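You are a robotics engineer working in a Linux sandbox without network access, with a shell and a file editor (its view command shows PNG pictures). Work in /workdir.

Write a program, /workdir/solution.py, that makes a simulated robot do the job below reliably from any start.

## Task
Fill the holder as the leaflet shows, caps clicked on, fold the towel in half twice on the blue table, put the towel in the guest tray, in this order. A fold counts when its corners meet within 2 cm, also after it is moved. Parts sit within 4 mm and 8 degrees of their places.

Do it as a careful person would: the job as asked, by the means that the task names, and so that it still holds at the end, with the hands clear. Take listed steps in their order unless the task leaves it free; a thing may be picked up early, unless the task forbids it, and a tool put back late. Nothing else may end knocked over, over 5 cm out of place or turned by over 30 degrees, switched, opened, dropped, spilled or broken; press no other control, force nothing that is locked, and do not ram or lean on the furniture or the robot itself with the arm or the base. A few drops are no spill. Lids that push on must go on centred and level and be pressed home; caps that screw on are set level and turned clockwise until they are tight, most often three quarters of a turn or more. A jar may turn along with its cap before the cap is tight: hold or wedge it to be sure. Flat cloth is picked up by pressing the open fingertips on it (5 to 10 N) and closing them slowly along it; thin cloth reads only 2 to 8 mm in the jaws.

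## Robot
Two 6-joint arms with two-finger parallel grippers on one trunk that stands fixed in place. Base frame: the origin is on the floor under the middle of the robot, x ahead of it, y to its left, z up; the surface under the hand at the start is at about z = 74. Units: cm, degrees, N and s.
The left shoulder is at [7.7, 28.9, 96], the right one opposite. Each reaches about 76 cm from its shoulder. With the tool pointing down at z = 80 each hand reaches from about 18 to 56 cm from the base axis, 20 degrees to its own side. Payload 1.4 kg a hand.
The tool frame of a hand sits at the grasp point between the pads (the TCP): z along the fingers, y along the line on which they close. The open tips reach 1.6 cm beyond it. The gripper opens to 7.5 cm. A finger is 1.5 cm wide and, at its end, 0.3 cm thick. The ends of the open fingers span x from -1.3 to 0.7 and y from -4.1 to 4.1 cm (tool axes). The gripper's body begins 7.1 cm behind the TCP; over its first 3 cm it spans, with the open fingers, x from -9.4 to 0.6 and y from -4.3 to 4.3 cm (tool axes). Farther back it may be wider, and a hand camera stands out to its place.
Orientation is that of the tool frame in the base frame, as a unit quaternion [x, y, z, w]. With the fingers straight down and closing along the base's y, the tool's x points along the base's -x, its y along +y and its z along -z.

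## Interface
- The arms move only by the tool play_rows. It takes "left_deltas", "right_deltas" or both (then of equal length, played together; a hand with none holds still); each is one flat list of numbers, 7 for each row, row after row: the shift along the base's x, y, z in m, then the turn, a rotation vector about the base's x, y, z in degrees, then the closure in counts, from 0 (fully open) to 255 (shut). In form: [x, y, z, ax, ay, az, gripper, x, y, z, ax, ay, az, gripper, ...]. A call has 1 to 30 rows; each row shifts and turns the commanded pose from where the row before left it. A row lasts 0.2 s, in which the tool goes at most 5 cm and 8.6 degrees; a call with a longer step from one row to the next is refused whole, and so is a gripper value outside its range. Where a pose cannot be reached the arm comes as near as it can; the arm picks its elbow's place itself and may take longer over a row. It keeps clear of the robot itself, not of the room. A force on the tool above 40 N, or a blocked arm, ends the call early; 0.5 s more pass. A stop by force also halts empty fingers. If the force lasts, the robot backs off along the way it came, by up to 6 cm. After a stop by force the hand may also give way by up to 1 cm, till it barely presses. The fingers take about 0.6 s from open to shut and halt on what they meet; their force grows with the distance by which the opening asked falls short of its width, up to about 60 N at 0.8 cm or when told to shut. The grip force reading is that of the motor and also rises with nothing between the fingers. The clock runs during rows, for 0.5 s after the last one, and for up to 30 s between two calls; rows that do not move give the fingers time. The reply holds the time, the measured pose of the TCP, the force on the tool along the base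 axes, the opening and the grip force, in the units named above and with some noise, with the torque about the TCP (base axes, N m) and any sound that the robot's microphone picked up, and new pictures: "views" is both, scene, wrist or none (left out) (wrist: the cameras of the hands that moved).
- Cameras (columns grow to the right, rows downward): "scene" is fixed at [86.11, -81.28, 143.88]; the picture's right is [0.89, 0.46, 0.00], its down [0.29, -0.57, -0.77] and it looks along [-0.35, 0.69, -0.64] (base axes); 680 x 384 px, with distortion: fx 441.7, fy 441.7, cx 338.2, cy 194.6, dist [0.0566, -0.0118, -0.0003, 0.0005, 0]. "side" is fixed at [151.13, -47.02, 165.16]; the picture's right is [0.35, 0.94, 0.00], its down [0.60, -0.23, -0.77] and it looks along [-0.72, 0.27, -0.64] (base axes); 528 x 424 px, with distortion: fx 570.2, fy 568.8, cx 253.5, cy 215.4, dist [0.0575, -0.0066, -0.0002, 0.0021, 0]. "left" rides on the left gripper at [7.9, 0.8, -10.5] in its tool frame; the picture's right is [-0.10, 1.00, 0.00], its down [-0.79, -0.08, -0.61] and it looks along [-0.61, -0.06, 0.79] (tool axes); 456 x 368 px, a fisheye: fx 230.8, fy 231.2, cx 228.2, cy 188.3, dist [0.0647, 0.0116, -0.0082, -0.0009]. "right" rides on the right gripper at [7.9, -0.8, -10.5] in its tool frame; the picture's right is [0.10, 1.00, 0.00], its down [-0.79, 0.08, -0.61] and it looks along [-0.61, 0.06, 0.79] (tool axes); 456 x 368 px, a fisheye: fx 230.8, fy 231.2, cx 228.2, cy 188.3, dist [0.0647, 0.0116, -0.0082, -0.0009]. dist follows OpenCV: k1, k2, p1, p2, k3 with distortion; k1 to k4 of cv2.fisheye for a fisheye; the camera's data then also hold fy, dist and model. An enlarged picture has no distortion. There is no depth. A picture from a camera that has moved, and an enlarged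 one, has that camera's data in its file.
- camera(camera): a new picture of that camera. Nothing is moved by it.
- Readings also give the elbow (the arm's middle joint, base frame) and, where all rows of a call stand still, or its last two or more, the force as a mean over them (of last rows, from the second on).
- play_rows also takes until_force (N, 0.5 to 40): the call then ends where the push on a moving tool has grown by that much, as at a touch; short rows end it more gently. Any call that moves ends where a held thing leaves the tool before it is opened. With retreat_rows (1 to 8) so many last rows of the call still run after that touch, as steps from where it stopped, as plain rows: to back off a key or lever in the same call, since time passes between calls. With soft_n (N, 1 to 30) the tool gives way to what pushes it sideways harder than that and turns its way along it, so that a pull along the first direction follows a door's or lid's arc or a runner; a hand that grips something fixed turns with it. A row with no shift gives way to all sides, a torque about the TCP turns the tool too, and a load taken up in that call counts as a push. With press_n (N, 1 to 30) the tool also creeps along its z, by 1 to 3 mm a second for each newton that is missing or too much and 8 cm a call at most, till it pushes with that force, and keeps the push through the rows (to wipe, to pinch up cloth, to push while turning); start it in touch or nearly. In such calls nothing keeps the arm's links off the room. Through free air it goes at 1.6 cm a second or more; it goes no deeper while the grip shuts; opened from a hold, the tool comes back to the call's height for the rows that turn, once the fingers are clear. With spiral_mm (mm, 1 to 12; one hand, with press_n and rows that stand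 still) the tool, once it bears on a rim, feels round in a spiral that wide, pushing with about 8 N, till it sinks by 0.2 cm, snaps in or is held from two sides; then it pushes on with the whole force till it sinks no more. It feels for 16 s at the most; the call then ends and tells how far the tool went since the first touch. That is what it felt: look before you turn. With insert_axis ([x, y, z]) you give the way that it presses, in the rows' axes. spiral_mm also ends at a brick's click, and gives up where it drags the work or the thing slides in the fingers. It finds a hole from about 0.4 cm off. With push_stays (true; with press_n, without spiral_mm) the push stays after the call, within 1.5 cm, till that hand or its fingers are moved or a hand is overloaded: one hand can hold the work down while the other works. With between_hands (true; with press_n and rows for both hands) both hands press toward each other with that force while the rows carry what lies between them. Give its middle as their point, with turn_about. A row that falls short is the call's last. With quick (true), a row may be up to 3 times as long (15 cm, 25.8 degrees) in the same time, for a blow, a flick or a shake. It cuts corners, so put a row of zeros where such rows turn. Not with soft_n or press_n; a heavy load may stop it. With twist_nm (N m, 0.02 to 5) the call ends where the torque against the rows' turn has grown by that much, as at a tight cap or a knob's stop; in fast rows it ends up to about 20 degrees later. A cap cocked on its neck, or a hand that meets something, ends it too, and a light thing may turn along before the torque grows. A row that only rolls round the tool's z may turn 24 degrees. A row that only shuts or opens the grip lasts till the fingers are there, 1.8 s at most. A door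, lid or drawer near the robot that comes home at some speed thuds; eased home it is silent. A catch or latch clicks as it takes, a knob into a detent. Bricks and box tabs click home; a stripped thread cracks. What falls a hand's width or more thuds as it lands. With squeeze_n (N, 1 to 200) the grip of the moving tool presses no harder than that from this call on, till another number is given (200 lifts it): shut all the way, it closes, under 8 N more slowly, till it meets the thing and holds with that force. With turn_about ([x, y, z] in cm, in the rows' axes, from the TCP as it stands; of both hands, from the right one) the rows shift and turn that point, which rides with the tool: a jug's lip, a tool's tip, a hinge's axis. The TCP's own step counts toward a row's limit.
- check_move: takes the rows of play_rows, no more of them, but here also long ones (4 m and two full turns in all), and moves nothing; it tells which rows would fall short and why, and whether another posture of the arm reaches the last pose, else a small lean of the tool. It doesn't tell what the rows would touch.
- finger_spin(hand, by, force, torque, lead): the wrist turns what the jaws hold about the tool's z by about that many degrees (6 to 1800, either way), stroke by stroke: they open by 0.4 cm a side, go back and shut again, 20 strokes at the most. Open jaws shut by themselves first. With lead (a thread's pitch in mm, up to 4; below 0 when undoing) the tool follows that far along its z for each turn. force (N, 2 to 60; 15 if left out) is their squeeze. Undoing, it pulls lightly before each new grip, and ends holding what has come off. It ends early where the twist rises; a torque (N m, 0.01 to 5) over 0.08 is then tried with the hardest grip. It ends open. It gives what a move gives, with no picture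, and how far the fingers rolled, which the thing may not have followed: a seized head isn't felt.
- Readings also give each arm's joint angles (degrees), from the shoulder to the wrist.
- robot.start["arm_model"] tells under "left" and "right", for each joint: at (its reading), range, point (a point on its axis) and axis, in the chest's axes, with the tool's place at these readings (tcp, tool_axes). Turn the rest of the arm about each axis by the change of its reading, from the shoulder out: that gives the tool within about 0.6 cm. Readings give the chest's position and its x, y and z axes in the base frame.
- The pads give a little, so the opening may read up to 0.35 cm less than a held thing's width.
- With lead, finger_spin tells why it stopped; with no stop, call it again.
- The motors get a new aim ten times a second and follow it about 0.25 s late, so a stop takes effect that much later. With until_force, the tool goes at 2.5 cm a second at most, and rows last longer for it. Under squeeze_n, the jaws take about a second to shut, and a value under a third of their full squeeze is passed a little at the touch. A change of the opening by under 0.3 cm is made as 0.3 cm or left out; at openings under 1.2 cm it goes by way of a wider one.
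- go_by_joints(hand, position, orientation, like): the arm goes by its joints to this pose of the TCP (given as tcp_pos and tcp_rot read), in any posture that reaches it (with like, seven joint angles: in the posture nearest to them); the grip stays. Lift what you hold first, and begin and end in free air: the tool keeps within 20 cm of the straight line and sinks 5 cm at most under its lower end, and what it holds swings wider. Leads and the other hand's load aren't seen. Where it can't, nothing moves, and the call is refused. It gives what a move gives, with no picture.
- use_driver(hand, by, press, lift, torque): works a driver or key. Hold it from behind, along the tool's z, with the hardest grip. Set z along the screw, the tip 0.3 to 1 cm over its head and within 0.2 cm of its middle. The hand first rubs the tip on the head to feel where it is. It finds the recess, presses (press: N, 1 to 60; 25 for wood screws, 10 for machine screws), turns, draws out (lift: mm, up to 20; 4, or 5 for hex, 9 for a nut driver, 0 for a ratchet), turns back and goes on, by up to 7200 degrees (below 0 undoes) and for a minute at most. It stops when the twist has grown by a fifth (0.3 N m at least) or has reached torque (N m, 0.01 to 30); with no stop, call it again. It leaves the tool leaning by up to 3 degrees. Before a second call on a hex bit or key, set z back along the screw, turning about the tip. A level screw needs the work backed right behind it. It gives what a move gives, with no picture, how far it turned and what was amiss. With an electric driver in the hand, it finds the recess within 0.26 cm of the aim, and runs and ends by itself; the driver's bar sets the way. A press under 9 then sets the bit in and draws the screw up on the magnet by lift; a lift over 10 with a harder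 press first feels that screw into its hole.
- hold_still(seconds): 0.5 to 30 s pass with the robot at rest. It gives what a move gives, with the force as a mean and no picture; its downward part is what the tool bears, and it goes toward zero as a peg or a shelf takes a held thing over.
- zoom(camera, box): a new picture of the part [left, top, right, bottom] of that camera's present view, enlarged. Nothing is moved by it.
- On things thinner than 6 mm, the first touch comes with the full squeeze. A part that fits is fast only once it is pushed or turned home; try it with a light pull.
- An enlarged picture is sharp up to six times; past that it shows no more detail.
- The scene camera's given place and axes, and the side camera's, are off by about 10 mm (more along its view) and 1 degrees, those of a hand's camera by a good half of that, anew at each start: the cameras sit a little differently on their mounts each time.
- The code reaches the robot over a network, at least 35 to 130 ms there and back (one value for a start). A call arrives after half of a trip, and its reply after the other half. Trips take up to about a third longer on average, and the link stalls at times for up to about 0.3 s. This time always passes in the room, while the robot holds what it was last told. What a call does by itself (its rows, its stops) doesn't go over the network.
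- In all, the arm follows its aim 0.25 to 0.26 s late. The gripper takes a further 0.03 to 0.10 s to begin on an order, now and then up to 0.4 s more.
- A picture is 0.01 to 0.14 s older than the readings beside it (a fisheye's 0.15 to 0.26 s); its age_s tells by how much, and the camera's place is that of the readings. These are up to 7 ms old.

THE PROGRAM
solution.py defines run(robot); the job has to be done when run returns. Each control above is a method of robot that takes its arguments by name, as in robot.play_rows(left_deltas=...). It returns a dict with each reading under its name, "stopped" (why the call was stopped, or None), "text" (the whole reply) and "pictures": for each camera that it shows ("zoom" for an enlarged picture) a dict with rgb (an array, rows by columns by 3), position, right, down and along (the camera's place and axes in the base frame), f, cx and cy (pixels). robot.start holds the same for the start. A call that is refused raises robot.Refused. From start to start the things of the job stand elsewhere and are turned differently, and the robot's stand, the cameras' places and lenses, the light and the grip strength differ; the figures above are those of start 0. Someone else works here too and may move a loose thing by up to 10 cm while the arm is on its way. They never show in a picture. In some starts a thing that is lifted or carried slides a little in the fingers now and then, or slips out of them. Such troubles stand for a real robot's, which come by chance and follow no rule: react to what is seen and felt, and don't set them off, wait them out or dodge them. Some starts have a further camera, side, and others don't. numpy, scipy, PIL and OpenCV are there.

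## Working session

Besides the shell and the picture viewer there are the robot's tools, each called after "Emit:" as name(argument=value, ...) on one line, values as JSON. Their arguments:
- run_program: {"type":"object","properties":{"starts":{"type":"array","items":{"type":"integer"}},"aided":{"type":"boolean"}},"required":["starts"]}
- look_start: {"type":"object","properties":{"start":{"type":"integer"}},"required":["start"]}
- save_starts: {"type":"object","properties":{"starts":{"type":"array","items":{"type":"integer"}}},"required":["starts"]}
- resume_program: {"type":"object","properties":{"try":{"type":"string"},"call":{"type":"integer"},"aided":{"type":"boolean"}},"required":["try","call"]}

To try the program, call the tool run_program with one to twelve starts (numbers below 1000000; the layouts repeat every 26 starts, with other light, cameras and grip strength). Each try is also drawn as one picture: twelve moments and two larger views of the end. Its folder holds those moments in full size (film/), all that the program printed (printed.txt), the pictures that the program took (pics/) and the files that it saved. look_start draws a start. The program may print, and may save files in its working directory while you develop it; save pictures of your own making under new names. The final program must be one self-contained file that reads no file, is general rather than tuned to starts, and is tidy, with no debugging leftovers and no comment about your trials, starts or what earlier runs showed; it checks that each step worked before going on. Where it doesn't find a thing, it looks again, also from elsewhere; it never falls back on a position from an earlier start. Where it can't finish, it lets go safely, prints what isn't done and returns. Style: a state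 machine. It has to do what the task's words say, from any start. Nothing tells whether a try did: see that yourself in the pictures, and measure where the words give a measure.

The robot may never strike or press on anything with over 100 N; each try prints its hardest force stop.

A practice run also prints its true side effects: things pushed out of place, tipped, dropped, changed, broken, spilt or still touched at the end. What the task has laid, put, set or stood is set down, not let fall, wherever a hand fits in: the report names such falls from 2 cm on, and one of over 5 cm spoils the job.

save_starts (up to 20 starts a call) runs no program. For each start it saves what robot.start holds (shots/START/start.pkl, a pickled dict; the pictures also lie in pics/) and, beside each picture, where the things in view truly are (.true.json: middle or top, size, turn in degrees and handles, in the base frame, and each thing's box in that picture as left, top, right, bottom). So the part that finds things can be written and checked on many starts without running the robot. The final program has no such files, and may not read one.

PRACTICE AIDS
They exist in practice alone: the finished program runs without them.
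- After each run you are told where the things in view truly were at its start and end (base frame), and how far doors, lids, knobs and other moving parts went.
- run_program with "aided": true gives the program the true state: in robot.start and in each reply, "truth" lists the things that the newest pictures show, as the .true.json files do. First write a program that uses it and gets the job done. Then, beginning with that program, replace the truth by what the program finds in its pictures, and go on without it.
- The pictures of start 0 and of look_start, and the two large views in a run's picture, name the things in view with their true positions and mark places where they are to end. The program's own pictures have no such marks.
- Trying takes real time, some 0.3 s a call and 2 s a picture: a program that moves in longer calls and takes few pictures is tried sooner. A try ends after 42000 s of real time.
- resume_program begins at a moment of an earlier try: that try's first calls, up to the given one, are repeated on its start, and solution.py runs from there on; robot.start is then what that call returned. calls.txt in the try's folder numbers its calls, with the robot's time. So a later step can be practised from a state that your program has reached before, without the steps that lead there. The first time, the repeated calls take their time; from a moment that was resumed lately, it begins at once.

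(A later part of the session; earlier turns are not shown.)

Emit:
run_program(starts=[52,53,54,56,57,59,60,64,66,70,71,76], aided=true)

```text
start 52: the program ran to its end; ended at 819 s after 469 calls; force stops 0; side effects: none; picture: runs/056_start52/film.png
truly, at the start (base frame, cm): mini shampoo bottle middle [22.2, 4.5, 77.6], turned -44.0 degrees; mini hair oil bottle middle [37.7, 16.0, 77.6], turned 0.0 degrees; mini body wash bottle middle [39.8, 27.1, 77.6], turned 13.0 degrees; mini lotion bottle middle [32.6, -6.4, 77.6], turned -63.0 degrees; talc shaker middle [45.0, 12.4, 77.3], turned -27.0 degrees; bottle cap middle [21.5, 10.8, 74.8], turned -145.0 degrees; bottle cap middle [32.0, 6.0, 74.8], turned -31.0 degrees; bottle cap middle [32.2, 20.5, 74.8], turned -26.0 degrees; bottle cap middle [46.5, 3.4, 74.8], turned 89.0 degrees; towel middle [53.1, -16.4, 76.1], its own corners [[44.6, -13.7, 74.3], [55.3, -21.4, 74.3], [56.1, -24.1, 77.1], [46.2, -5.3, 74.3]], 24% lying open; blue table top [64.3, 4.9, 74.0], turned -45.0 degrees; tray top [75.0, -30.8, 74.5], turned -31.0 degrees; bottle holder middle [63.3, 3.9, 75.2], turned -45.0 degrees; leaflet middle [72.7, 30.7, 87.3], turned -45.0 degrees
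truly, at the end (base frame, cm): mini shampoo bottle middle [55.2, 11.9, 78.4], turned 108.0 degrees; mini hair oil bottle middle [59.5, 7.9, 78.4], turned 4.0 degrees; mini body wash bottle middle [63.4, 3.9, 78.4], turned 72.0 degrees; mini lotion bottle middle [67.2, -0.2, 78.4], turned -78.0 degrees; talc shaker middle [71.2, -4.1, 78.1], turned -52.0 degrees; bottle cap middle [55.2, 11.9, 81.9], turned -2.0 degrees; bottle cap middle [67.2, -0.2, 81.9], turned -60.0 degrees; bottle cap middle [59.5, 7.9, 81.9], turned -12.0 degrees; bottle cap middle [63.4, 3.9, 81.9], turned 98.0 degrees; towel middle [74.3, -27.3, 76.0], its own corners [[66.8, -36.2, 74.8], [67.4, -33.8, 75.4], [66.8, -33.7, 74.9], [65.4, -34.9, 75.4]], 28% lying open; blue table top [64.3, 4.9, 74.0], turned -45.0 degrees; tray top [75.0, -30.8, 74.5], turned -31.0 degrees
Setback in pick: the left arm stopped: stopped in row 6 (left hand): the held thing left the tool; the commanded pose is now the measured one.
Setback in put: the right arm stopped: stopped in row 7 (right hand): the held thing left the tool; the commanded pose is now the measured one.
Setback in spread_out: the fingers have missed the towel.
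Done: the holder is filled and the folded towel lies in the tray.

start 53: the program ran to its end; ended at 1007 s after 530 calls; force stops 0; side effects: none; picture: runs/056_start53/film.png
truly, at the start (base frame, cm): mini shampoo bottle middle [39.1, 24.1, 77.6], turned 162.0 degrees; mini hair oil bottle middle [45.8, 20.2, 77.6], turned -49.0 degrees; mini body wash bottle middle [63.1, 29.2, 77.6], turned 98.0 degrees; mini lotion bottle middle [47.6, 12.4, 77.6], turned -126.0 degrees; talc shaker middle [62.0, 17.8, 77.3], turned 94.0 degrees; bottle cap middle [56.7, 24.6, 74.8], turned -175.0 degrees; bottle cap middle [47.8, 29.6, 74.8], turned -65.0 degrees; bottle cap middle [49.8, 39.3, 74.8], turned -116.0 degrees; bottle cap middle [41.1, 12.0, 74.8], turned -56.0 degrees; towel middle [38.3, -7.9, 76.2], its own corners [[33.3, 1.0, 74.3], [35.7, -12.7, 74.3], [36.0, -19.7, 76.2], [40.3, 4.4, 74.3]], 25% lying open; blue table top [59.0, -2.0, 74.0], turned -90.0 degrees; tray top [43.5, -34.5, 74.5], turned -79.0 degrees; bottle holder middle [57.5, -2.0, 75.2], turned -90.0 degrees; guest tray middle [43.5, -34.5, 75.4], turned -79.0 degrees
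truly, at the end (base frame, cm): mini shampoo bottle middle [57.4, 9.2, 78.4], turned 119.0 degrees; mini hair oil bottle middle [57.4, 3.7, 78.4], turned -77.0 degrees; mini body wash bottle middle [57.4, -1.9, 78.4], turned 67.0 degrees; mini lotion bottle middle [57.4, -7.6, 78.4], turned 175.0 degrees; talc shaker middle [57.6, -13.3, 78.1], turned 80.0 degrees; bottle cap middle [57.4, -1.9, 81.9], turned 159.0 degrees; bottle cap middle [57.4, 3.7, 81.9], turned -92.0 degrees; bottle cap middle [57.4, 9.2, 81.9], turned -151.0 degrees; bottle cap middle [57.4, -7.6, 81.9], turned -82.0 degrees; towel middle [44.4, -32.9, 76.0], its own corners [[35.2, -32.3, 74.8], [36.0, -32.6, 78.8], [34.3, -30.7, 80.3], [33.5, -32.3, 75.1]], 26% lying open; blue table top [59.0, -2.0, 74.0], turned -90.0 degrees; tray top [43.5, -34.6, 74.5], turned -79.0 degrees; guest tray middle [43.5, -34.6, 75.4], turned -79.0 degrees
Setback in spread_out: the hands stopped: stopped in row 5 (right hand): the held thing left the tool; the commanded pose is now the measured one.
Done: the holder is filled and the folded towel lies in the tray.

start 54: the program ran to its end; ended at 1077 s after 618 calls; force stops 0; side effects: none; picture: runs/056_start54/film.png
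truly, at the start (base frame, cm): mini shampoo bottle middle [41.1, 31.4, 77.6], turned 142.0 degrees; mini hair oil bottle middle [34.6, 44.3, 77.6], turned 103.0 degrees; mini body wash bottle middle [54.0, 56.1, 77.6], turned 42.0 degrees; mini lotion bottle middle [27.9, 45.7, 77.6], turned -70.0 degrees; talc shaker middle [40.2, 38.6, 77.3], turned 101.0 degrees; bottle cap middle [54.5, 44.8, 74.8], turned 1.0 degrees; bottle cap middle [65.0, 42.8, 74.8], turned 104.0 degrees; bottle cap middle [53.5, 38.2, 74.8], turned 4.0 degrees; bottle cap middle [47.5, 35.4, 74.8], turned 57.0 degrees; towel middle [43.0, 13.5, 76.1], its own corners [[44.4, 22.6, 74.3], [38.2, 10.8, 74.3], [36.0, 10.0, 77.1], [52.5, 21.3, 74.4]], 23% lying open; blue table top [59.0, 18.0, 74.0], turned -90.0 degrees; tray top [45.3, -10.5, 74.5], turned -93.0 degrees; guest tray middle [45.3, -10.5, 75.4], turned -93.0 degrees; bottle holder middle [57.5, 18.0, 75.2], turned -90.0 degrees
truly, at the end (base frame, cm): mini shampoo bottle middle [57.6, 29.2, 78.4], turned 95.0 degrees; mini hair oil bottle middle [57.6, 23.7, 78.4], turned 24.0 degrees; mini body wash bottle middle [57.4, 18.1, 78.4], turned -30.0 degrees; mini lotion bottle middle [57.6, 12.5, 78.4], turned -108.0 degrees; talc shaker middle [57.5, 6.9, 78.1], turned 82.0 degrees; bottle cap middle [57.4, 18.1, 81.9], turned -29.0 degrees; bottle cap middle [57.6, 29.2, 81.9], turned 88.0 degrees; bottle cap middle [57.6, 23.7, 81.9], turned -13.0 degrees; bottle cap middle [57.6, 12.5, 81.9], turned 31.0 degrees; towel middle [47.0, -9.1, 75.7], its own corners [[37.7, -4.6, 76.7], [37.3, -3.9, 74.8], [37.0, -3.9, 75.3], [36.3, -4.4, 75.5]], 26% lying open; blue table top [59.0, 18.0, 74.0], turned -90.0 degrees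; tray top [45.3, -10.5, 74.5], turned -93.0 degrees
Setback in pick: the cap is not as it was seen before.
Setback in spread_out: the hands stopped: stopped in row 10 (right hand): the held thing left the tool; the commanded pose is now the measured one.
Done: the holder is filled and the folded towel lies in the tray.

start 56: the program ran to its end; ended at 1219 s after 696 calls; force stops 0; side effects: none; picture: runs/056_start56/film.png
truly, at the start (base frame, cm): mini shampoo bottle middle [34.3, 53.0, 77.6], turned -91.0 degrees; mini hair oil bottle middle [24.2, 27.5, 77.6], turned 127.0 degrees; mini body wash bottle middle [24.8, 61.6, 77.6], turned 143.0 degrees; mini lotion bottle middle [17.9, 60.2, 77.6], turned -6.0 degrees; talc shaker middle [36.6, 66.9, 77.3], turned 11.0 degrees; bottle cap middle [5.5, 45.2, 74.8], turned -90.0 degrees; bottle cap middle [24.7, 36.7, 74.8], turned 48.0 degrees; bottle cap middle [31.8, 47.9, 74.8], turned -61.0 degrees; bottle cap middle [23.6, 46.9, 74.8], turned -168.0 degrees; towel middle [40.3, 22.2, 76.1], its own corners [[35.9, 29.8, 74.3], [38.6, 17.0, 74.3], [37.1, 15.2, 76.9], [43.8, 34.2, 74.3]], 24% lying open; blue table top [50.2, 40.3, 74.0], turned -45.0 degrees; tray top [65.7, 8.3, 74.5], turned -51.0 degrees; bottle holder middle [49.1, 39.2, 75.2], turned -45.0 degrees; guest tray middle [65.7, 8.3, 75.4], turned -51.0 degrees
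truly, at the end (base frame, cm): mini shampoo bottle middle [41.3, 47.1, 78.4], turned -63.0 degrees; mini hair oil bottle middle [45.2, 43.1, 78.4], turned -145.0 degrees; mini body wash bottle middle [49.2, 39.3, 78.4], turned 50.0 degrees; mini lotion bottle middle [53.0, 35.4, 78.4], turned -67.0 degrees; talc shaker middle [57.2, 31.4, 78.1], turned -37.0 degrees; bottle cap middle [41.3, 47.1, 81.9], turned -64.0 degrees; bottle cap middle [45.2, 43.1, 81.9], turned -12.0 degrees; bottle cap middle [49.2, 39.3, 81.9], turned -113.0 degrees; bottle cap middle [53.0, 35.4, 81.9], turned -159.0 degrees; towel middle [45.8, 15.9, 75.6], its own corners [[45.9, 21.0, 74.2], [44.1, 22.9, 74.3], [43.1, 29.4, 74.3], [42.9, 21.7, 74.3]], 28% lying open; blue table top [50.2, 40.3, 74.0], turned -45.0 degrees; tray top [65.7, 8.3, 74.5], turned -51.0 degrees; bottle holder middle [49.2, 39.2, 75.2], turned -45.0 degrees
Setback in spread_out: the fingers have missed the towel.
Not done: the towel does not lie folded in the tray; 0 of its 2 folds are made.

start 57: the program ran to its end; ended at 1262 s after 629 calls; force stops 1, the hardest at 40 N; side effects: none; picture: runs/056_start57/film.png
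truly, at the start (base frame, cm): mini shampoo bottle middle [62.9, 23.8, 77.6], turned -33.0 degrees; mini hair oil bottle middle [49.2, -2.2, 77.6], turned -1.0 degrees; mini body wash bottle middle [61.0, 8.9, 77.6], turned 176.0 degrees; mini lotion bottle middle [37.8, 15.1, 77.6], turned 175.0 degrees; talc shaker middle [49.3, 23.8, 77.3], turned -138.0 degrees; bottle cap middle [42.3, 2.0, 74.8], turned -66.0 degrees; bottle cap middle [57.3, 14.8, 74.8], turned -147.0 degrees; bottle cap middle [29.3, -1.4, 74.8], turned 117.0 degrees; bottle cap middle [42.4, 20.4, 74.8], turned -88.0 degrees; towel middle [39.8, -16.1, 76.1], its own corners [[42.7, -7.1, 74.3], [34.6, -17.9, 74.3], [32.4, -18.2, 76.8], [50.1, -9.1, 74.5]], 24% lying open; blue table top [59.0, -12.0, 74.0], turned -90.0 degrees; tray top [48.1, -41.3, 74.5], turned -102.0 degrees; bottle holder middle [57.5, -12.0, 75.2], turned -90.0 degrees
truly, at the end (base frame, cm): mini shampoo bottle middle [57.4, -0.6, 78.4], turned -59.0 degrees; mini hair oil bottle middle [57.5, -6.2, 78.4], turned -1.0 degrees; mini body wash bottle middle [57.5, -11.7, 78.4], turned 172.0 degrees; mini lotion bottle middle [56.6, -16.4, 78.7], turned 137.0 degrees; talc shaker middle [52.6, -20.4, 75.5], turned -175.0 degrees; bottle cap middle [57.5, -11.7, 81.9], turned -80.0 degrees; bottle cap middle [57.4, -0.6, 81.9], turned -162.0 degrees; bottle cap middle [55.7, -15.3, 81.9], turned 80.0 degrees; bottle cap middle [57.5, -6.2, 81.9], turned -109.0 degrees; towel middle [33.4, 14.8, 75.3], its own corners [[33.4, 21.9, 74.3], [32.2, -2.0, 76.1], [17.3, 8.8, 74.4], [51.1, 21.7, 74.7]], 45% lying open; blue table top [59.0, -12.0, 74.0], turned -90.0 degrees; tray top [60.3, -33.0, 75.9], turned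 -82.0 degrees
Setback in pick: the cap is not as it was seen before.
Setback in spread_out: the fingers have missed the towel.
Not done: the towel does not lie folded in the tray; 0 of its 2 folds are made.

start 59: the program ran to its end; ended at 985 s after 576 calls; force stops 0; side effects: none; picture: runs/056_start59/film.png
truly, at the start (base frame, cm): mini shampoo bottle middle [40.4, 33.3, 77.6], turned 161.0 degrees; mini hair oil bottle middle [38.5, 55.8, 77.6], turned 54.0 degrees; mini body wash bottle middle [30.6, 24.4, 77.6], turned 17.0 degrees; mini lotion bottle middle [43.6, 42.8, 77.6], turned -162.0 degrees; talc shaker middle [31.8, 41.4, 77.3], turned -5.0 degrees; bottle cap middle [35.8, 22.4, 74.8], turned -46.0 degrees; bottle cap middle [21.2, 40.0, 74.8], turned -19.0 degrees; bottle cap middle [43.9, 27.1, 74.8], turned 70.0 degrees; bottle cap middle [25.4, 28.1, 74.8], turned -24.0 degrees; towel middle [52.0, 6.1, 76.2], its own corners [[44.9, 13.0, 74.3], [50.3, 0.8, 74.3], [52.0, -3.6, 76.5], [50.2, 18.1, 74.3]], 24% lying open; blue table top [64.3, 26.2, 74.0], turned -45.0 degrees; tray top [75.7, -10.7, 74.5], turned -36.0 degrees; bottle holder middle [63.3, 25.1, 75.2], turned -45.0 degrees; leaflet middle [69.5, 44.5, 87.3], turned -45.0 degrees
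truly, at the end (base frame, cm): mini shampoo bottle middle [55.3, 32.9, 78.4], turned 145.0 degrees; mini hair oil bottle middle [59.3, 29.0, 78.4], turned 1.0 degrees; mini body wash bottle middle [63.4, 25.1, 78.4], turned 57.0 degrees; mini lotion bottle middle [67.2, 21.2, 78.4], turned 170.0 degrees; talc shaker middle [71.3, 17.3, 78.1], turned -70.0 degrees; bottle cap middle [63.4, 25.1, 81.9], turned -36.0 degrees; bottle cap middle [55.3, 32.9, 81.9], turned -49.0 degrees; bottle cap middle [67.2, 21.2, 81.9], turned 67.0 degrees; bottle cap middle [59.3, 29.0, 81.9], turned 89.0 degrees; towel middle [74.1, -8.9, 76.1], its own corners [[66.1, -18.1, 75.8], [65.7, -16.6, 75.2], [67.3, -16.5, 75.0], [67.3, -16.8, 77.7]], 25% lying open; blue table top [64.3, 26.2, 74.0], turned -45.0 degrees; tray top [75.7, -10.7, 74.5], turned -36.0 degrees
Setback in pick: the cap is not as it was seen before.
Setback in put: the cap does not snap onto the hair oil.
Setback in put: the cap does not go into its place.
Setback in put: the cap does not snap onto the hair oil.
Setback in fold_lengthwise: the fingers have missed the towel.
Setback in shake_out: no tip of the towel is within reach.
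Setback in shake_out: no tip of the towel is within reach.
Setback in shake_out: no tip of the towel is within reach.
Setback in shake_out: no tip of the towel is within reach.
Setback in shake_out: no tip of the towel is within reach.
Setback in shake_out: no tip of the towel is within reach.
Setback in shake_out: no tip of the towel is within reach.
Not done: the towel does not lie folded in the tray; 0 of its 2 folds are made.

start 60: the program ran to its end; ended at 812 s after 456 calls; force stops 0; side effects: guest towel is still touched; picture: runs/056_start60/film.png
truly, at the start (base frame, cm): mini shampoo bottle middle [69.6, 21.6, 77.6], turned -65.0 degrees; mini hair oil bottle middle [47.2, 11.9, 77.6], turned -151.0 degrees; mini body wash bottle middle [44.0, 19.3, 77.6], turned 171.0 degrees; mini lotion bottle middle [50.2, 25.9, 77.6], turned -160.0 degrees; talc shaker middle [56.3, 20.4, 77.3], turned 166.0 degrees; bottle cap middle [64.5, 2.7, 74.8], turned 32.0 degrees; bottle cap middle [60.3, 9.2, 74.8], turned -127.0 degrees; bottle cap middle [55.0, 0.1, 74.8], turned 70.0 degrees; bottle cap middle [70.8, 1.9, 74.8], turned 51.0 degrees; towel middle [35.0, -3.3, 76.1], its own corners [[41.0, 4.4, 74.3], [29.8, -2.9, 74.3], [21.8, -8.8, 74.6], [47.0, 1.3, 74.3]], 26% lying open; blue table top [54.4, -14.8, 74.0], turned -135.0 degrees; tray top [23.7, -28.7, 74.5], turned -148.0 degrees; guest tray middle [23.7, -28.7, 75.4], turned -148.0 degrees; bottle holder middle [53.4, -13.8, 75.2], turned -135.0 degrees
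truly, at the end (base frame, cm): mini shampoo bottle middle [61.2, -5.9, 78.4], turned -107.0 degrees; mini hair oil bottle middle [57.4, -10.0, 78.4], turned -161.0 degrees; mini body wash bottle middle [53.3, -13.7, 78.4], turned 129.0 degrees; mini lotion bottle middle [49.6, -17.7, 78.4], turned 142.0 degrees; talc shaker middle [45.5, -21.9, 78.1], turned 125.0 degrees; bottle cap middle [57.4, -10.0, 81.9], turned 19.0 degrees; bottle cap middle [53.3, -13.7, 81.9], turned -149.0 degrees; bottle cap middle [49.6, -17.7, 81.9], turned 54.0 degrees; bottle cap middle [61.2, -5.9, 81.9], turned 26.0 degrees; towel middle [21.5, -27.9, 76.1], its own corners [[20.1, -38.6, 74.8], [20.3, -39.0, 75.3], [19.0, -37.7, 76.3], [21.4, -37.0, 74.8]], 24% lying open; blue table top [54.4, -14.8, 74.0], turned -135.0 degrees; tray top [23.9, -28.9, 74.5], turned -149.0 degrees; guest tray middle [23.9, -28.9, 75.4], turned -149.0 degrees
Done: the holder is filled and the folded towel lies in the tray.

start 64: the program ran to its end; ended at 727 s after 417 calls; force stops 0; side effects: none; picture: runs/056_start64/film.png
truly, at the start (base frame, cm): mini shampoo bottle middle [34.0, 12.3, 77.6], turned -83.0 degrees; mini hair oil bottle middle [62.5, 10.0, 77.6], turned -25.0 degrees; mini body wash bottle middle [35.3, 3.7, 77.6], turned -104.0 degrees; mini lotion bottle middle [36.1, 24.2, 77.6], turned 137.0 degrees; talc shaker middle [65.4, 26.3, 77.3], turned -29.0 degrees; bottle cap middle [44.5, 16.1, 74.8], turned -129.0 degrees; bottle cap middle [39.1, 11.9, 74.8], turned -66.0 degrees; bottle cap middle [45.8, 22.8, 74.8], turned -29.0 degrees; bottle cap middle [51.4, 7.2, 74.8], turned 155.0 degrees; towel middle [40.3, -18.8, 76.5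], its own corners [[37.4, -9.5, 74.3], [36.5, -22.6, 74.3], [43.6, -33.7, 77.6], [44.5, -9.0, 74.3]], 25% lying open; blue table top [59.0, -12.0, 74.0], turned -90.0 degrees; tray top [55.1, -38.5, 74.5], turned -92.0 degrees; bottle holder middle [57.5, -12.0, 75.2], turned -90.0 degrees; guest tray middle [55.1, -38.5, 75.4], turned -92.0 degrees
truly, at the end (base frame, cm): mini shampoo bottle middle [57.4, -0.8, 78.4], turned -83.0 degrees; mini hair oil bottle middle [57.5, -6.5, 78.4], turned -42.0 degrees; mini body wash bottle middle [57.4, -12.1, 78.4], turned -88.0 degrees; mini lotion bottle middle [57.9, -18.4, 78.7], turned 145.0 degrees; talc shaker middle [57.5, -23.3, 78.1], turned -37.0 degrees; bottle cap middle [57.5, -6.5, 81.9], turned -179.0 degrees; bottle cap middle [58.4, -19.4, 82.0], turned -111.0 degrees; bottle cap middle [57.4, -0.8, 81.9], turned -50.0 degrees; bottle cap middle [57.4, -12.1, 81.9], turned 136.0 degrees; towel middle [56.6, -37.0, 75.7], its own corners [[47.1, -32.6, 74.8], [46.2, -33.8, 76.8], [45.3, -33.4, 76.1], [46.1, -32.3, 75.5]], 27% lying open; blue table top [59.0, -12.0, 74.0], turned -90.0 degrees; tray top [54.5, -38.4, 74.5], turned -92.0 degrees
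Done: the holder is filled and the folded towel lies in the tray.

start 66: the program ran to its end; ended at 673 s after 424 calls; force stops 0; side effects: none; picture: runs/056_start66/film.png
truly, at the start (base frame, cm): mini shampoo bottle middle [27.7, 39.6, 77.6], turned -158.0 degrees; mini hair oil bottle middle [48.3, 37.6, 77.6], turned -18.0 degrees; mini body wash bottle middle [41.7, 7.4, 77.6], turned -41.0 degrees; mini lotion bottle middle [32.0, 12.6, 77.6], turned -174.0 degrees; talc shaker middle [25.2, 16.3, 77.3], turned -10.0 degrees; bottle cap middle [46.6, 18.0, 74.8], turned 155.0 degrees; bottle cap middle [34.0, 34.0, 74.8], turned 42.0 degrees; bottle cap middle [55.6, 29.2, 74.8], turned -54.0 degrees; bottle cap middle [44.5, 12.4, 74.8], turned 121.0 degrees; towel middle [55.9, -8.3, 76.6], its own corners [[47.1, -3.5, 74.3], [54.9, -13.5, 74.3], [64.2, -21.2, 75.6], [52.9, 2.6, 74.3]], 24% lying open; blue table top [64.3, 12.0, 74.0], turned -45.0 degrees; tray top [74.2, -25.5, 74.5], turned -43.0 degrees; bottle holder middle [63.3, 11.0, 75.2], turned -45.0 degrees
truly, at the end (base frame, cm): mini shampoo bottle middle [55.3, 19.0, 78.4], turned 121.0 degrees; mini hair oil bottle middle [59.4, 14.9, 78.4], turned -43.0 degrees; mini body wash bottle middle [63.2, 11.0, 78.4], turned -13.0 degrees; mini lotion bottle middle [67.5, 7.0, 78.4], turned -160.0 degrees; talc shaker middle [71.4, 3.2, 78.1], turned -50.0 degrees; bottle cap middle [55.3, 19.0, 81.9], turned 143.0 degrees; bottle cap middle [63.2, 11.0, 81.9], turned 1.0 degrees; bottle cap middle [67.5, 7.0, 81.9], turned -74.0 degrees; bottle cap middle [59.4, 14.9, 81.9], turned 130.0 degrees; towel middle [73.6, -23.8, 75.8], its own corners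 [[63.2, -28.1, 74.9], [63.0, -28.6, 75.6], [63.9, -27.3, 76.9], [64.1, -28.9, 74.8]], 26% lying open; blue table top [64.3, 12.0, 74.0], turned -45.0 degrees; tray top [74.2, -25.5, 74.5], turned -43.0 degrees
Done: the holder is filled and the folded towel lies in the tray.

start 70: the program ran to its end; ended at 1200 s after 701 calls; force stops 0; side effects: none; picture: runs/056_start70/film.png
truly, at the start (base frame, cm): mini shampoo bottle middle [40.0, 35.9, 77.6], turned -53.0 degrees; mini hair oil bottle middle [18.2, 33.6, 77.6], turned 150.0 degrees; mini body wash bottle middle [32.5, 33.8, 77.6], turned -35.0 degrees; mini lotion bottle middle [32.7, 43.8, 77.6], turned 28.0 degrees; talc shaker middle [23.7, 18.9, 77.3], turned 108.0 degrees; bottle cap middle [54.5, 48.9, 74.8], turned -144.0 degrees; bottle cap middle [35.9, 27.9, 74.8], turned -83.0 degrees; bottle cap middle [43.9, 27.7, 74.8], turned 75.0 degrees; bottle cap middle [29.4, 20.6, 74.8], turned -170.0 degrees; towel middle [34.2, -0.6, 76.3], its own corners [[34.0, 9.2, 74.3], [30.2, -4.1, 74.3], [30.7, -13.4, 77.0], [42.0, 9.0, 74.3]], 22% lying open; blue table top [49.0, 8.0, 74.0], turned -90.0 degrees; tray top [36.7, -27.9, 74.5], turned -117.0 degrees; guest tray middle [36.7, -27.9, 75.4], turned -117.0 degrees; bottle holder middle [47.5, 8.0, 75.2], turned -90.0 degrees; leaflet middle [68.3, 17.6, 87.3], turned -81.0 degrees
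truly, at the end (base frame, cm): mini shampoo bottle middle [47.5, 19.1, 78.4], turned -147.0 degrees; mini hair oil bottle middle [47.6, 13.5, 78.4], turned -120.0 degrees; mini body wash bottle middle [47.6, 8.0, 78.4], turned 15.0 degrees; mini lotion bottle middle [47.5, 2.5, 78.4], turned -63.0 degrees; talc shaker middle [47.3, -3.3, 78.1], turned 55.0 degrees; bottle cap middle [47.5, 19.1, 81.9], turned -179.0 degrees; bottle cap middle [47.5, 2.5, 81.9], turned -111.0 degrees; bottle cap middle [47.6, 13.5, 81.9], turned 57.0 degrees; bottle cap middle [47.6, 8.0, 81.9], turned -161.0 degrees; towel middle [35.5, -28.0, 75.7], its own corners [[41.5, -36.3, 76.7], [41.2, -37.5, 74.8], [40.9, -37.9, 75.6], [42.9, -37.1, 75.8]], 27% lying open; blue table top [49.0, 8.0, 74.0], turned -90.0 degrees; tray top [36.7, -27.9, 74.5], turned -117.0 degrees; guest tray middle [36.7, -27.9, 75.4], turned -117.0 degrees
Setback in put: the left arm stopped: stopped in row 4 (left hand): the held thing left the tool; the commanded pose is now the measured one.
Setback in put: the body wash does not go into its place.
Setback in spread_out: the fingers have missed the towel.
Setback in spread_out: the fingers have missed the towel.
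Done: the holder is filled and the folded towel lies in the tray.

start 71: the program ran to its end; ended at 1071 s after 588 calls; force stops 0; side effects: none; picture: runs/056_start71/film.png
truly, at the start (base frame, cm): mini shampoo bottle middle [38.2, 21.0, 77.6], turned 176.0 degrees; mini hair oil bottle middle [31.7, 27.9, 77.6], turned 53.0 degrees; mini body wash bottle middle [38.9, 13.8, 77.6], turned 165.0 degrees; mini lotion bottle middle [45.4, 1.2, 77.6], turned 135.0 degrees; talc shaker middle [25.4, 0.7, 77.3], turned -65.0 degrees; bottle cap middle [44.9, 38.9, 74.8], turned -68.0 degrees; bottle cap middle [53.7, 31.5, 74.8], turned -56.0 degrees; bottle cap middle [39.9, 4.5, 74.8], turned -173.0 degrees; bottle cap middle [48.1, 17.1, 74.8], turned 27.0 degrees; towel middle [36.4, -15.8, 76.4], its own corners [[36.6, -6.3, 74.3], [31.8, -19.5, 74.3], [31.2, -15.9, 79.2], [45.1, -7.5, 74.3]], 21% lying open; blue table top [54.0, -7.0, 74.0], turned -90.0 degrees; tray top [39.1, -34.6, 74.5], turned -94.0 degrees; guest tray middle [39.1, -34.6, 75.4], turned -94.0 degrees; bottle holder middle [52.5, -7.0, 75.2], turned -90.0 degrees
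truly, at the end (base frame, cm): mini shampoo bottle middle [52.4, 4.3, 78.4], turned 148.0 degrees; mini hair oil bottle middle [52.6, -1.4, 78.4], turned 39.0 degrees; mini body wash bottle middle [52.6, -7.0, 78.4], turned -177.0 degrees; mini lotion bottle middle [52.5, -12.7, 78.4], turned 177.0 degrees; talc shaker middle [52.5, -18.3, 78.1], turned -109.0 degrees; bottle cap middle [52.4, 4.3, 81.9], turned -109.0 degrees; bottle cap middle [52.6, -1.4, 81.9], turned -92.0 degrees; bottle cap middle [52.5, -12.7, 81.9], turned 163.0 degrees; bottle cap middle [52.6, -7.0, 81.9], turned 6.0 degrees; towel middle [40.2, 22.1, 74.6], its own corners [[48.8, 44.8, 75.3], [31.9, 12.7, 74.5], [43.6, -1.7, 74.8], [27.2, 33.0, 74.8]], 61% lying open; blue table top [54.0, -7.0, 74.0], turned -90.0 degrees; tray top [39.1, -34.6, 74.5], turned -94.0 degrees; guest tray middle [39.1, -34.6, 75.4], turned -94.0 degrees
Setback in spread_out: the fingers have missed the towel.
Setback in spread_out: the fingers have missed the towel.
Not done: the towel does not lie folded in the tray; 0 of its 2 folds are made.

start 76: the program ran to its end; ended at 3272 s after 2031 calls; force stops 0; side effects: none; picture: runs/056_start76/film.png
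truly, at the start (base frame, cm): mini shampoo bottle middle [36.0, 27.1, 77.6], turned -161.0 degrees; mini hair oil bottle middle [55.2, 32.0, 77.6], turned 50.0 degrees; mini body wash bottle middle [47.2, 36.0, 77.6], turned -162.0 degrees; mini lotion bottle middle [24.9, 16.7, 77.6], turned 35.0 degrees; talc shaker middle [39.7, 17.7, 77.3], turned 35.0 degrees; bottle cap middle [28.6, 31.1, 74.8], turned 89.0 degrees; bottle cap middle [39.4, 36.9, 74.8], turned 35.0 degrees; bottle cap middle [33.8, 20.6, 74.8], turned -89.0 degrees; towel middle [34.3, 1.2, 76.4], its own corners [[33.6, 10.9, 74.3], [30.6, -2.7, 74.3], [28.6, -3.2, 76.9], [39.6, 12.1, 74.8]], 23% lying open; blue table top [49.0, -2.0, 74.0], turned -90.0 degrees; tray top [35.8, -34.6, 74.5], turned -117.0 degrees; bottle holder middle [47.5, -2.0, 75.2], turned -90.0 degrees; guest tray middle [35.8, -34.6, 75.4], turned -117.0 degrees; leaflet middle [70.6, -12.7, 87.3], turned -86.0 degrees
truly, at the end (base frame, cm): mini shampoo bottle middle [47.5, 9.4, 78.4], turned 117.0 degrees; mini hair oil bottle middle [47.8, 3.7, 78.4], turned -14.0 degrees; mini body wash bottle middle [47.5, -1.8, 78.4], turned 120.0 degrees; mini lotion bottle middle [47.7, -7.7, 78.4], turned 11.0 degrees; talc shaker middle [47.5, -13.1, 78.1], turned -1.0 degrees; bottle cap middle [47.5, -1.8, 81.9], turned -12.0 degrees; bottle cap middle [47.8, 3.7, 81.9], turned 68.0 degrees; bottle cap middle [47.5, 9.4, 81.9], turned 161.0 degrees; bottle cap middle [47.7, -7.7, 81.9], turned -113.0 degrees; towel middle [38.2, -35.2, 75.7], its own corners [[31.3, -25.6, 74.8], [31.7, -27.9, 77.0], [30.4, -27.3, 76.2], [30.9, -25.8, 75.4]], 27% lying open; blue table top [49.0, -2.0, 74.0], turned -90.0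 degrees; tray top [35.8, -34.6, 74.5], turned -117.0 degrees; guest tray middle [35.8, -34.6, 75.4], turned -117.0 degrees
Setback in pick: the left arm stopped: stopped in row 6 (left hand): the held thing left the tool; the commanded pose is now the measured one.
Done: the holder is filled and the folded towel lies in the tray.
```

```bash
cd /workdir && ls runs | tail -15 && wc -l src/*.py && cat tl
```

```text
054_start29
055_start29
056_start52
056_start53
056_start54
056_start56
056_start57
056_start59
056_start60
056_start64
056_start66
056_start70
056_start71
056_start76
mock_start29
   198 src/a_geometry.py
   418 src/b_vision.py
   171 src/c_calibration.py
   460 src/d_scene.py
   299 src/e_arm.py
   327 src/f_holder.py
   187 src/g_towel.py
   249 src/h_strokes.py
   213 src/i_folding.py
   258 src/j_job.py
  2780 total
#!/usr/bin/env python3
"""compact towel log: tl RUN [from] [to]"""
import sys,re,glob
a=[int(x) for x in sys.argv[2:]]+[0,9999][len(sys.argv)-2:]
for r in sorted(glob.glob('/workdir/runs/%s*/log.txt'%sys.argv[1]) if '_' not in sys.argv[1] else ['/workdir/runs/%s/log.txt'%sys.argv[1]]):
    print('\n###',r.split('/')[3],end=''); n=0; on=False
    for l in open(r):
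        if l[0].isdigit(): n=int(l.split()[0])
        if '== inspect' in l or '== shift_towel' in l or '## view' in l: on=True
        if not a[0]<=n<=a[1] or not (on or 'Error' in l): continue
        l=re.sub(r' +',' ',l.strip()).replace('left','L').replace('right','R').replace("'",'').replace(', ',',')
        if '## view' in l: print('\n%d'%n,'A'+l.split()[3],'open',l.split('open ')[1].split()[0],end=' ')
        elif '## tips' in l: print('['+' '.join(('%s'%c if float(d)<2 else 'x')+'*'*(float(s)>.68 and float(f)>.25 and float(w)>.6) for c,d,s,f,w in re.findall(r'\((c\d):([\d.]+),([-\d.]+),([\d.]+),([-\d.]+)',l))+']',end=' ')
        elif '## released' in l:
            d=[float(x) for x in re.search(r'd03,12 (\S+) (\S+) 01,23 (\S+) (\S+) 02,13 (\S+) (\S+)',l).groups()]
            if max(d[:2])<5: print('| REL',d[:2] if d[2]>10 else d,end=' ')
        elif 'pinch ##' in l: w=l.split(); print('|',w[2]+w[4],w[7],w[9],end=' ')
        elif '##' in l: print('|',l.replace('## ','').replace('look_at_corner','look').replace('score ','').replace('[ ','[').replace('. ',' '),end=' ')
        elif 'TROUBLE' in l or 'Error' in l: print('|',l[:70],end=' ')
print()
```

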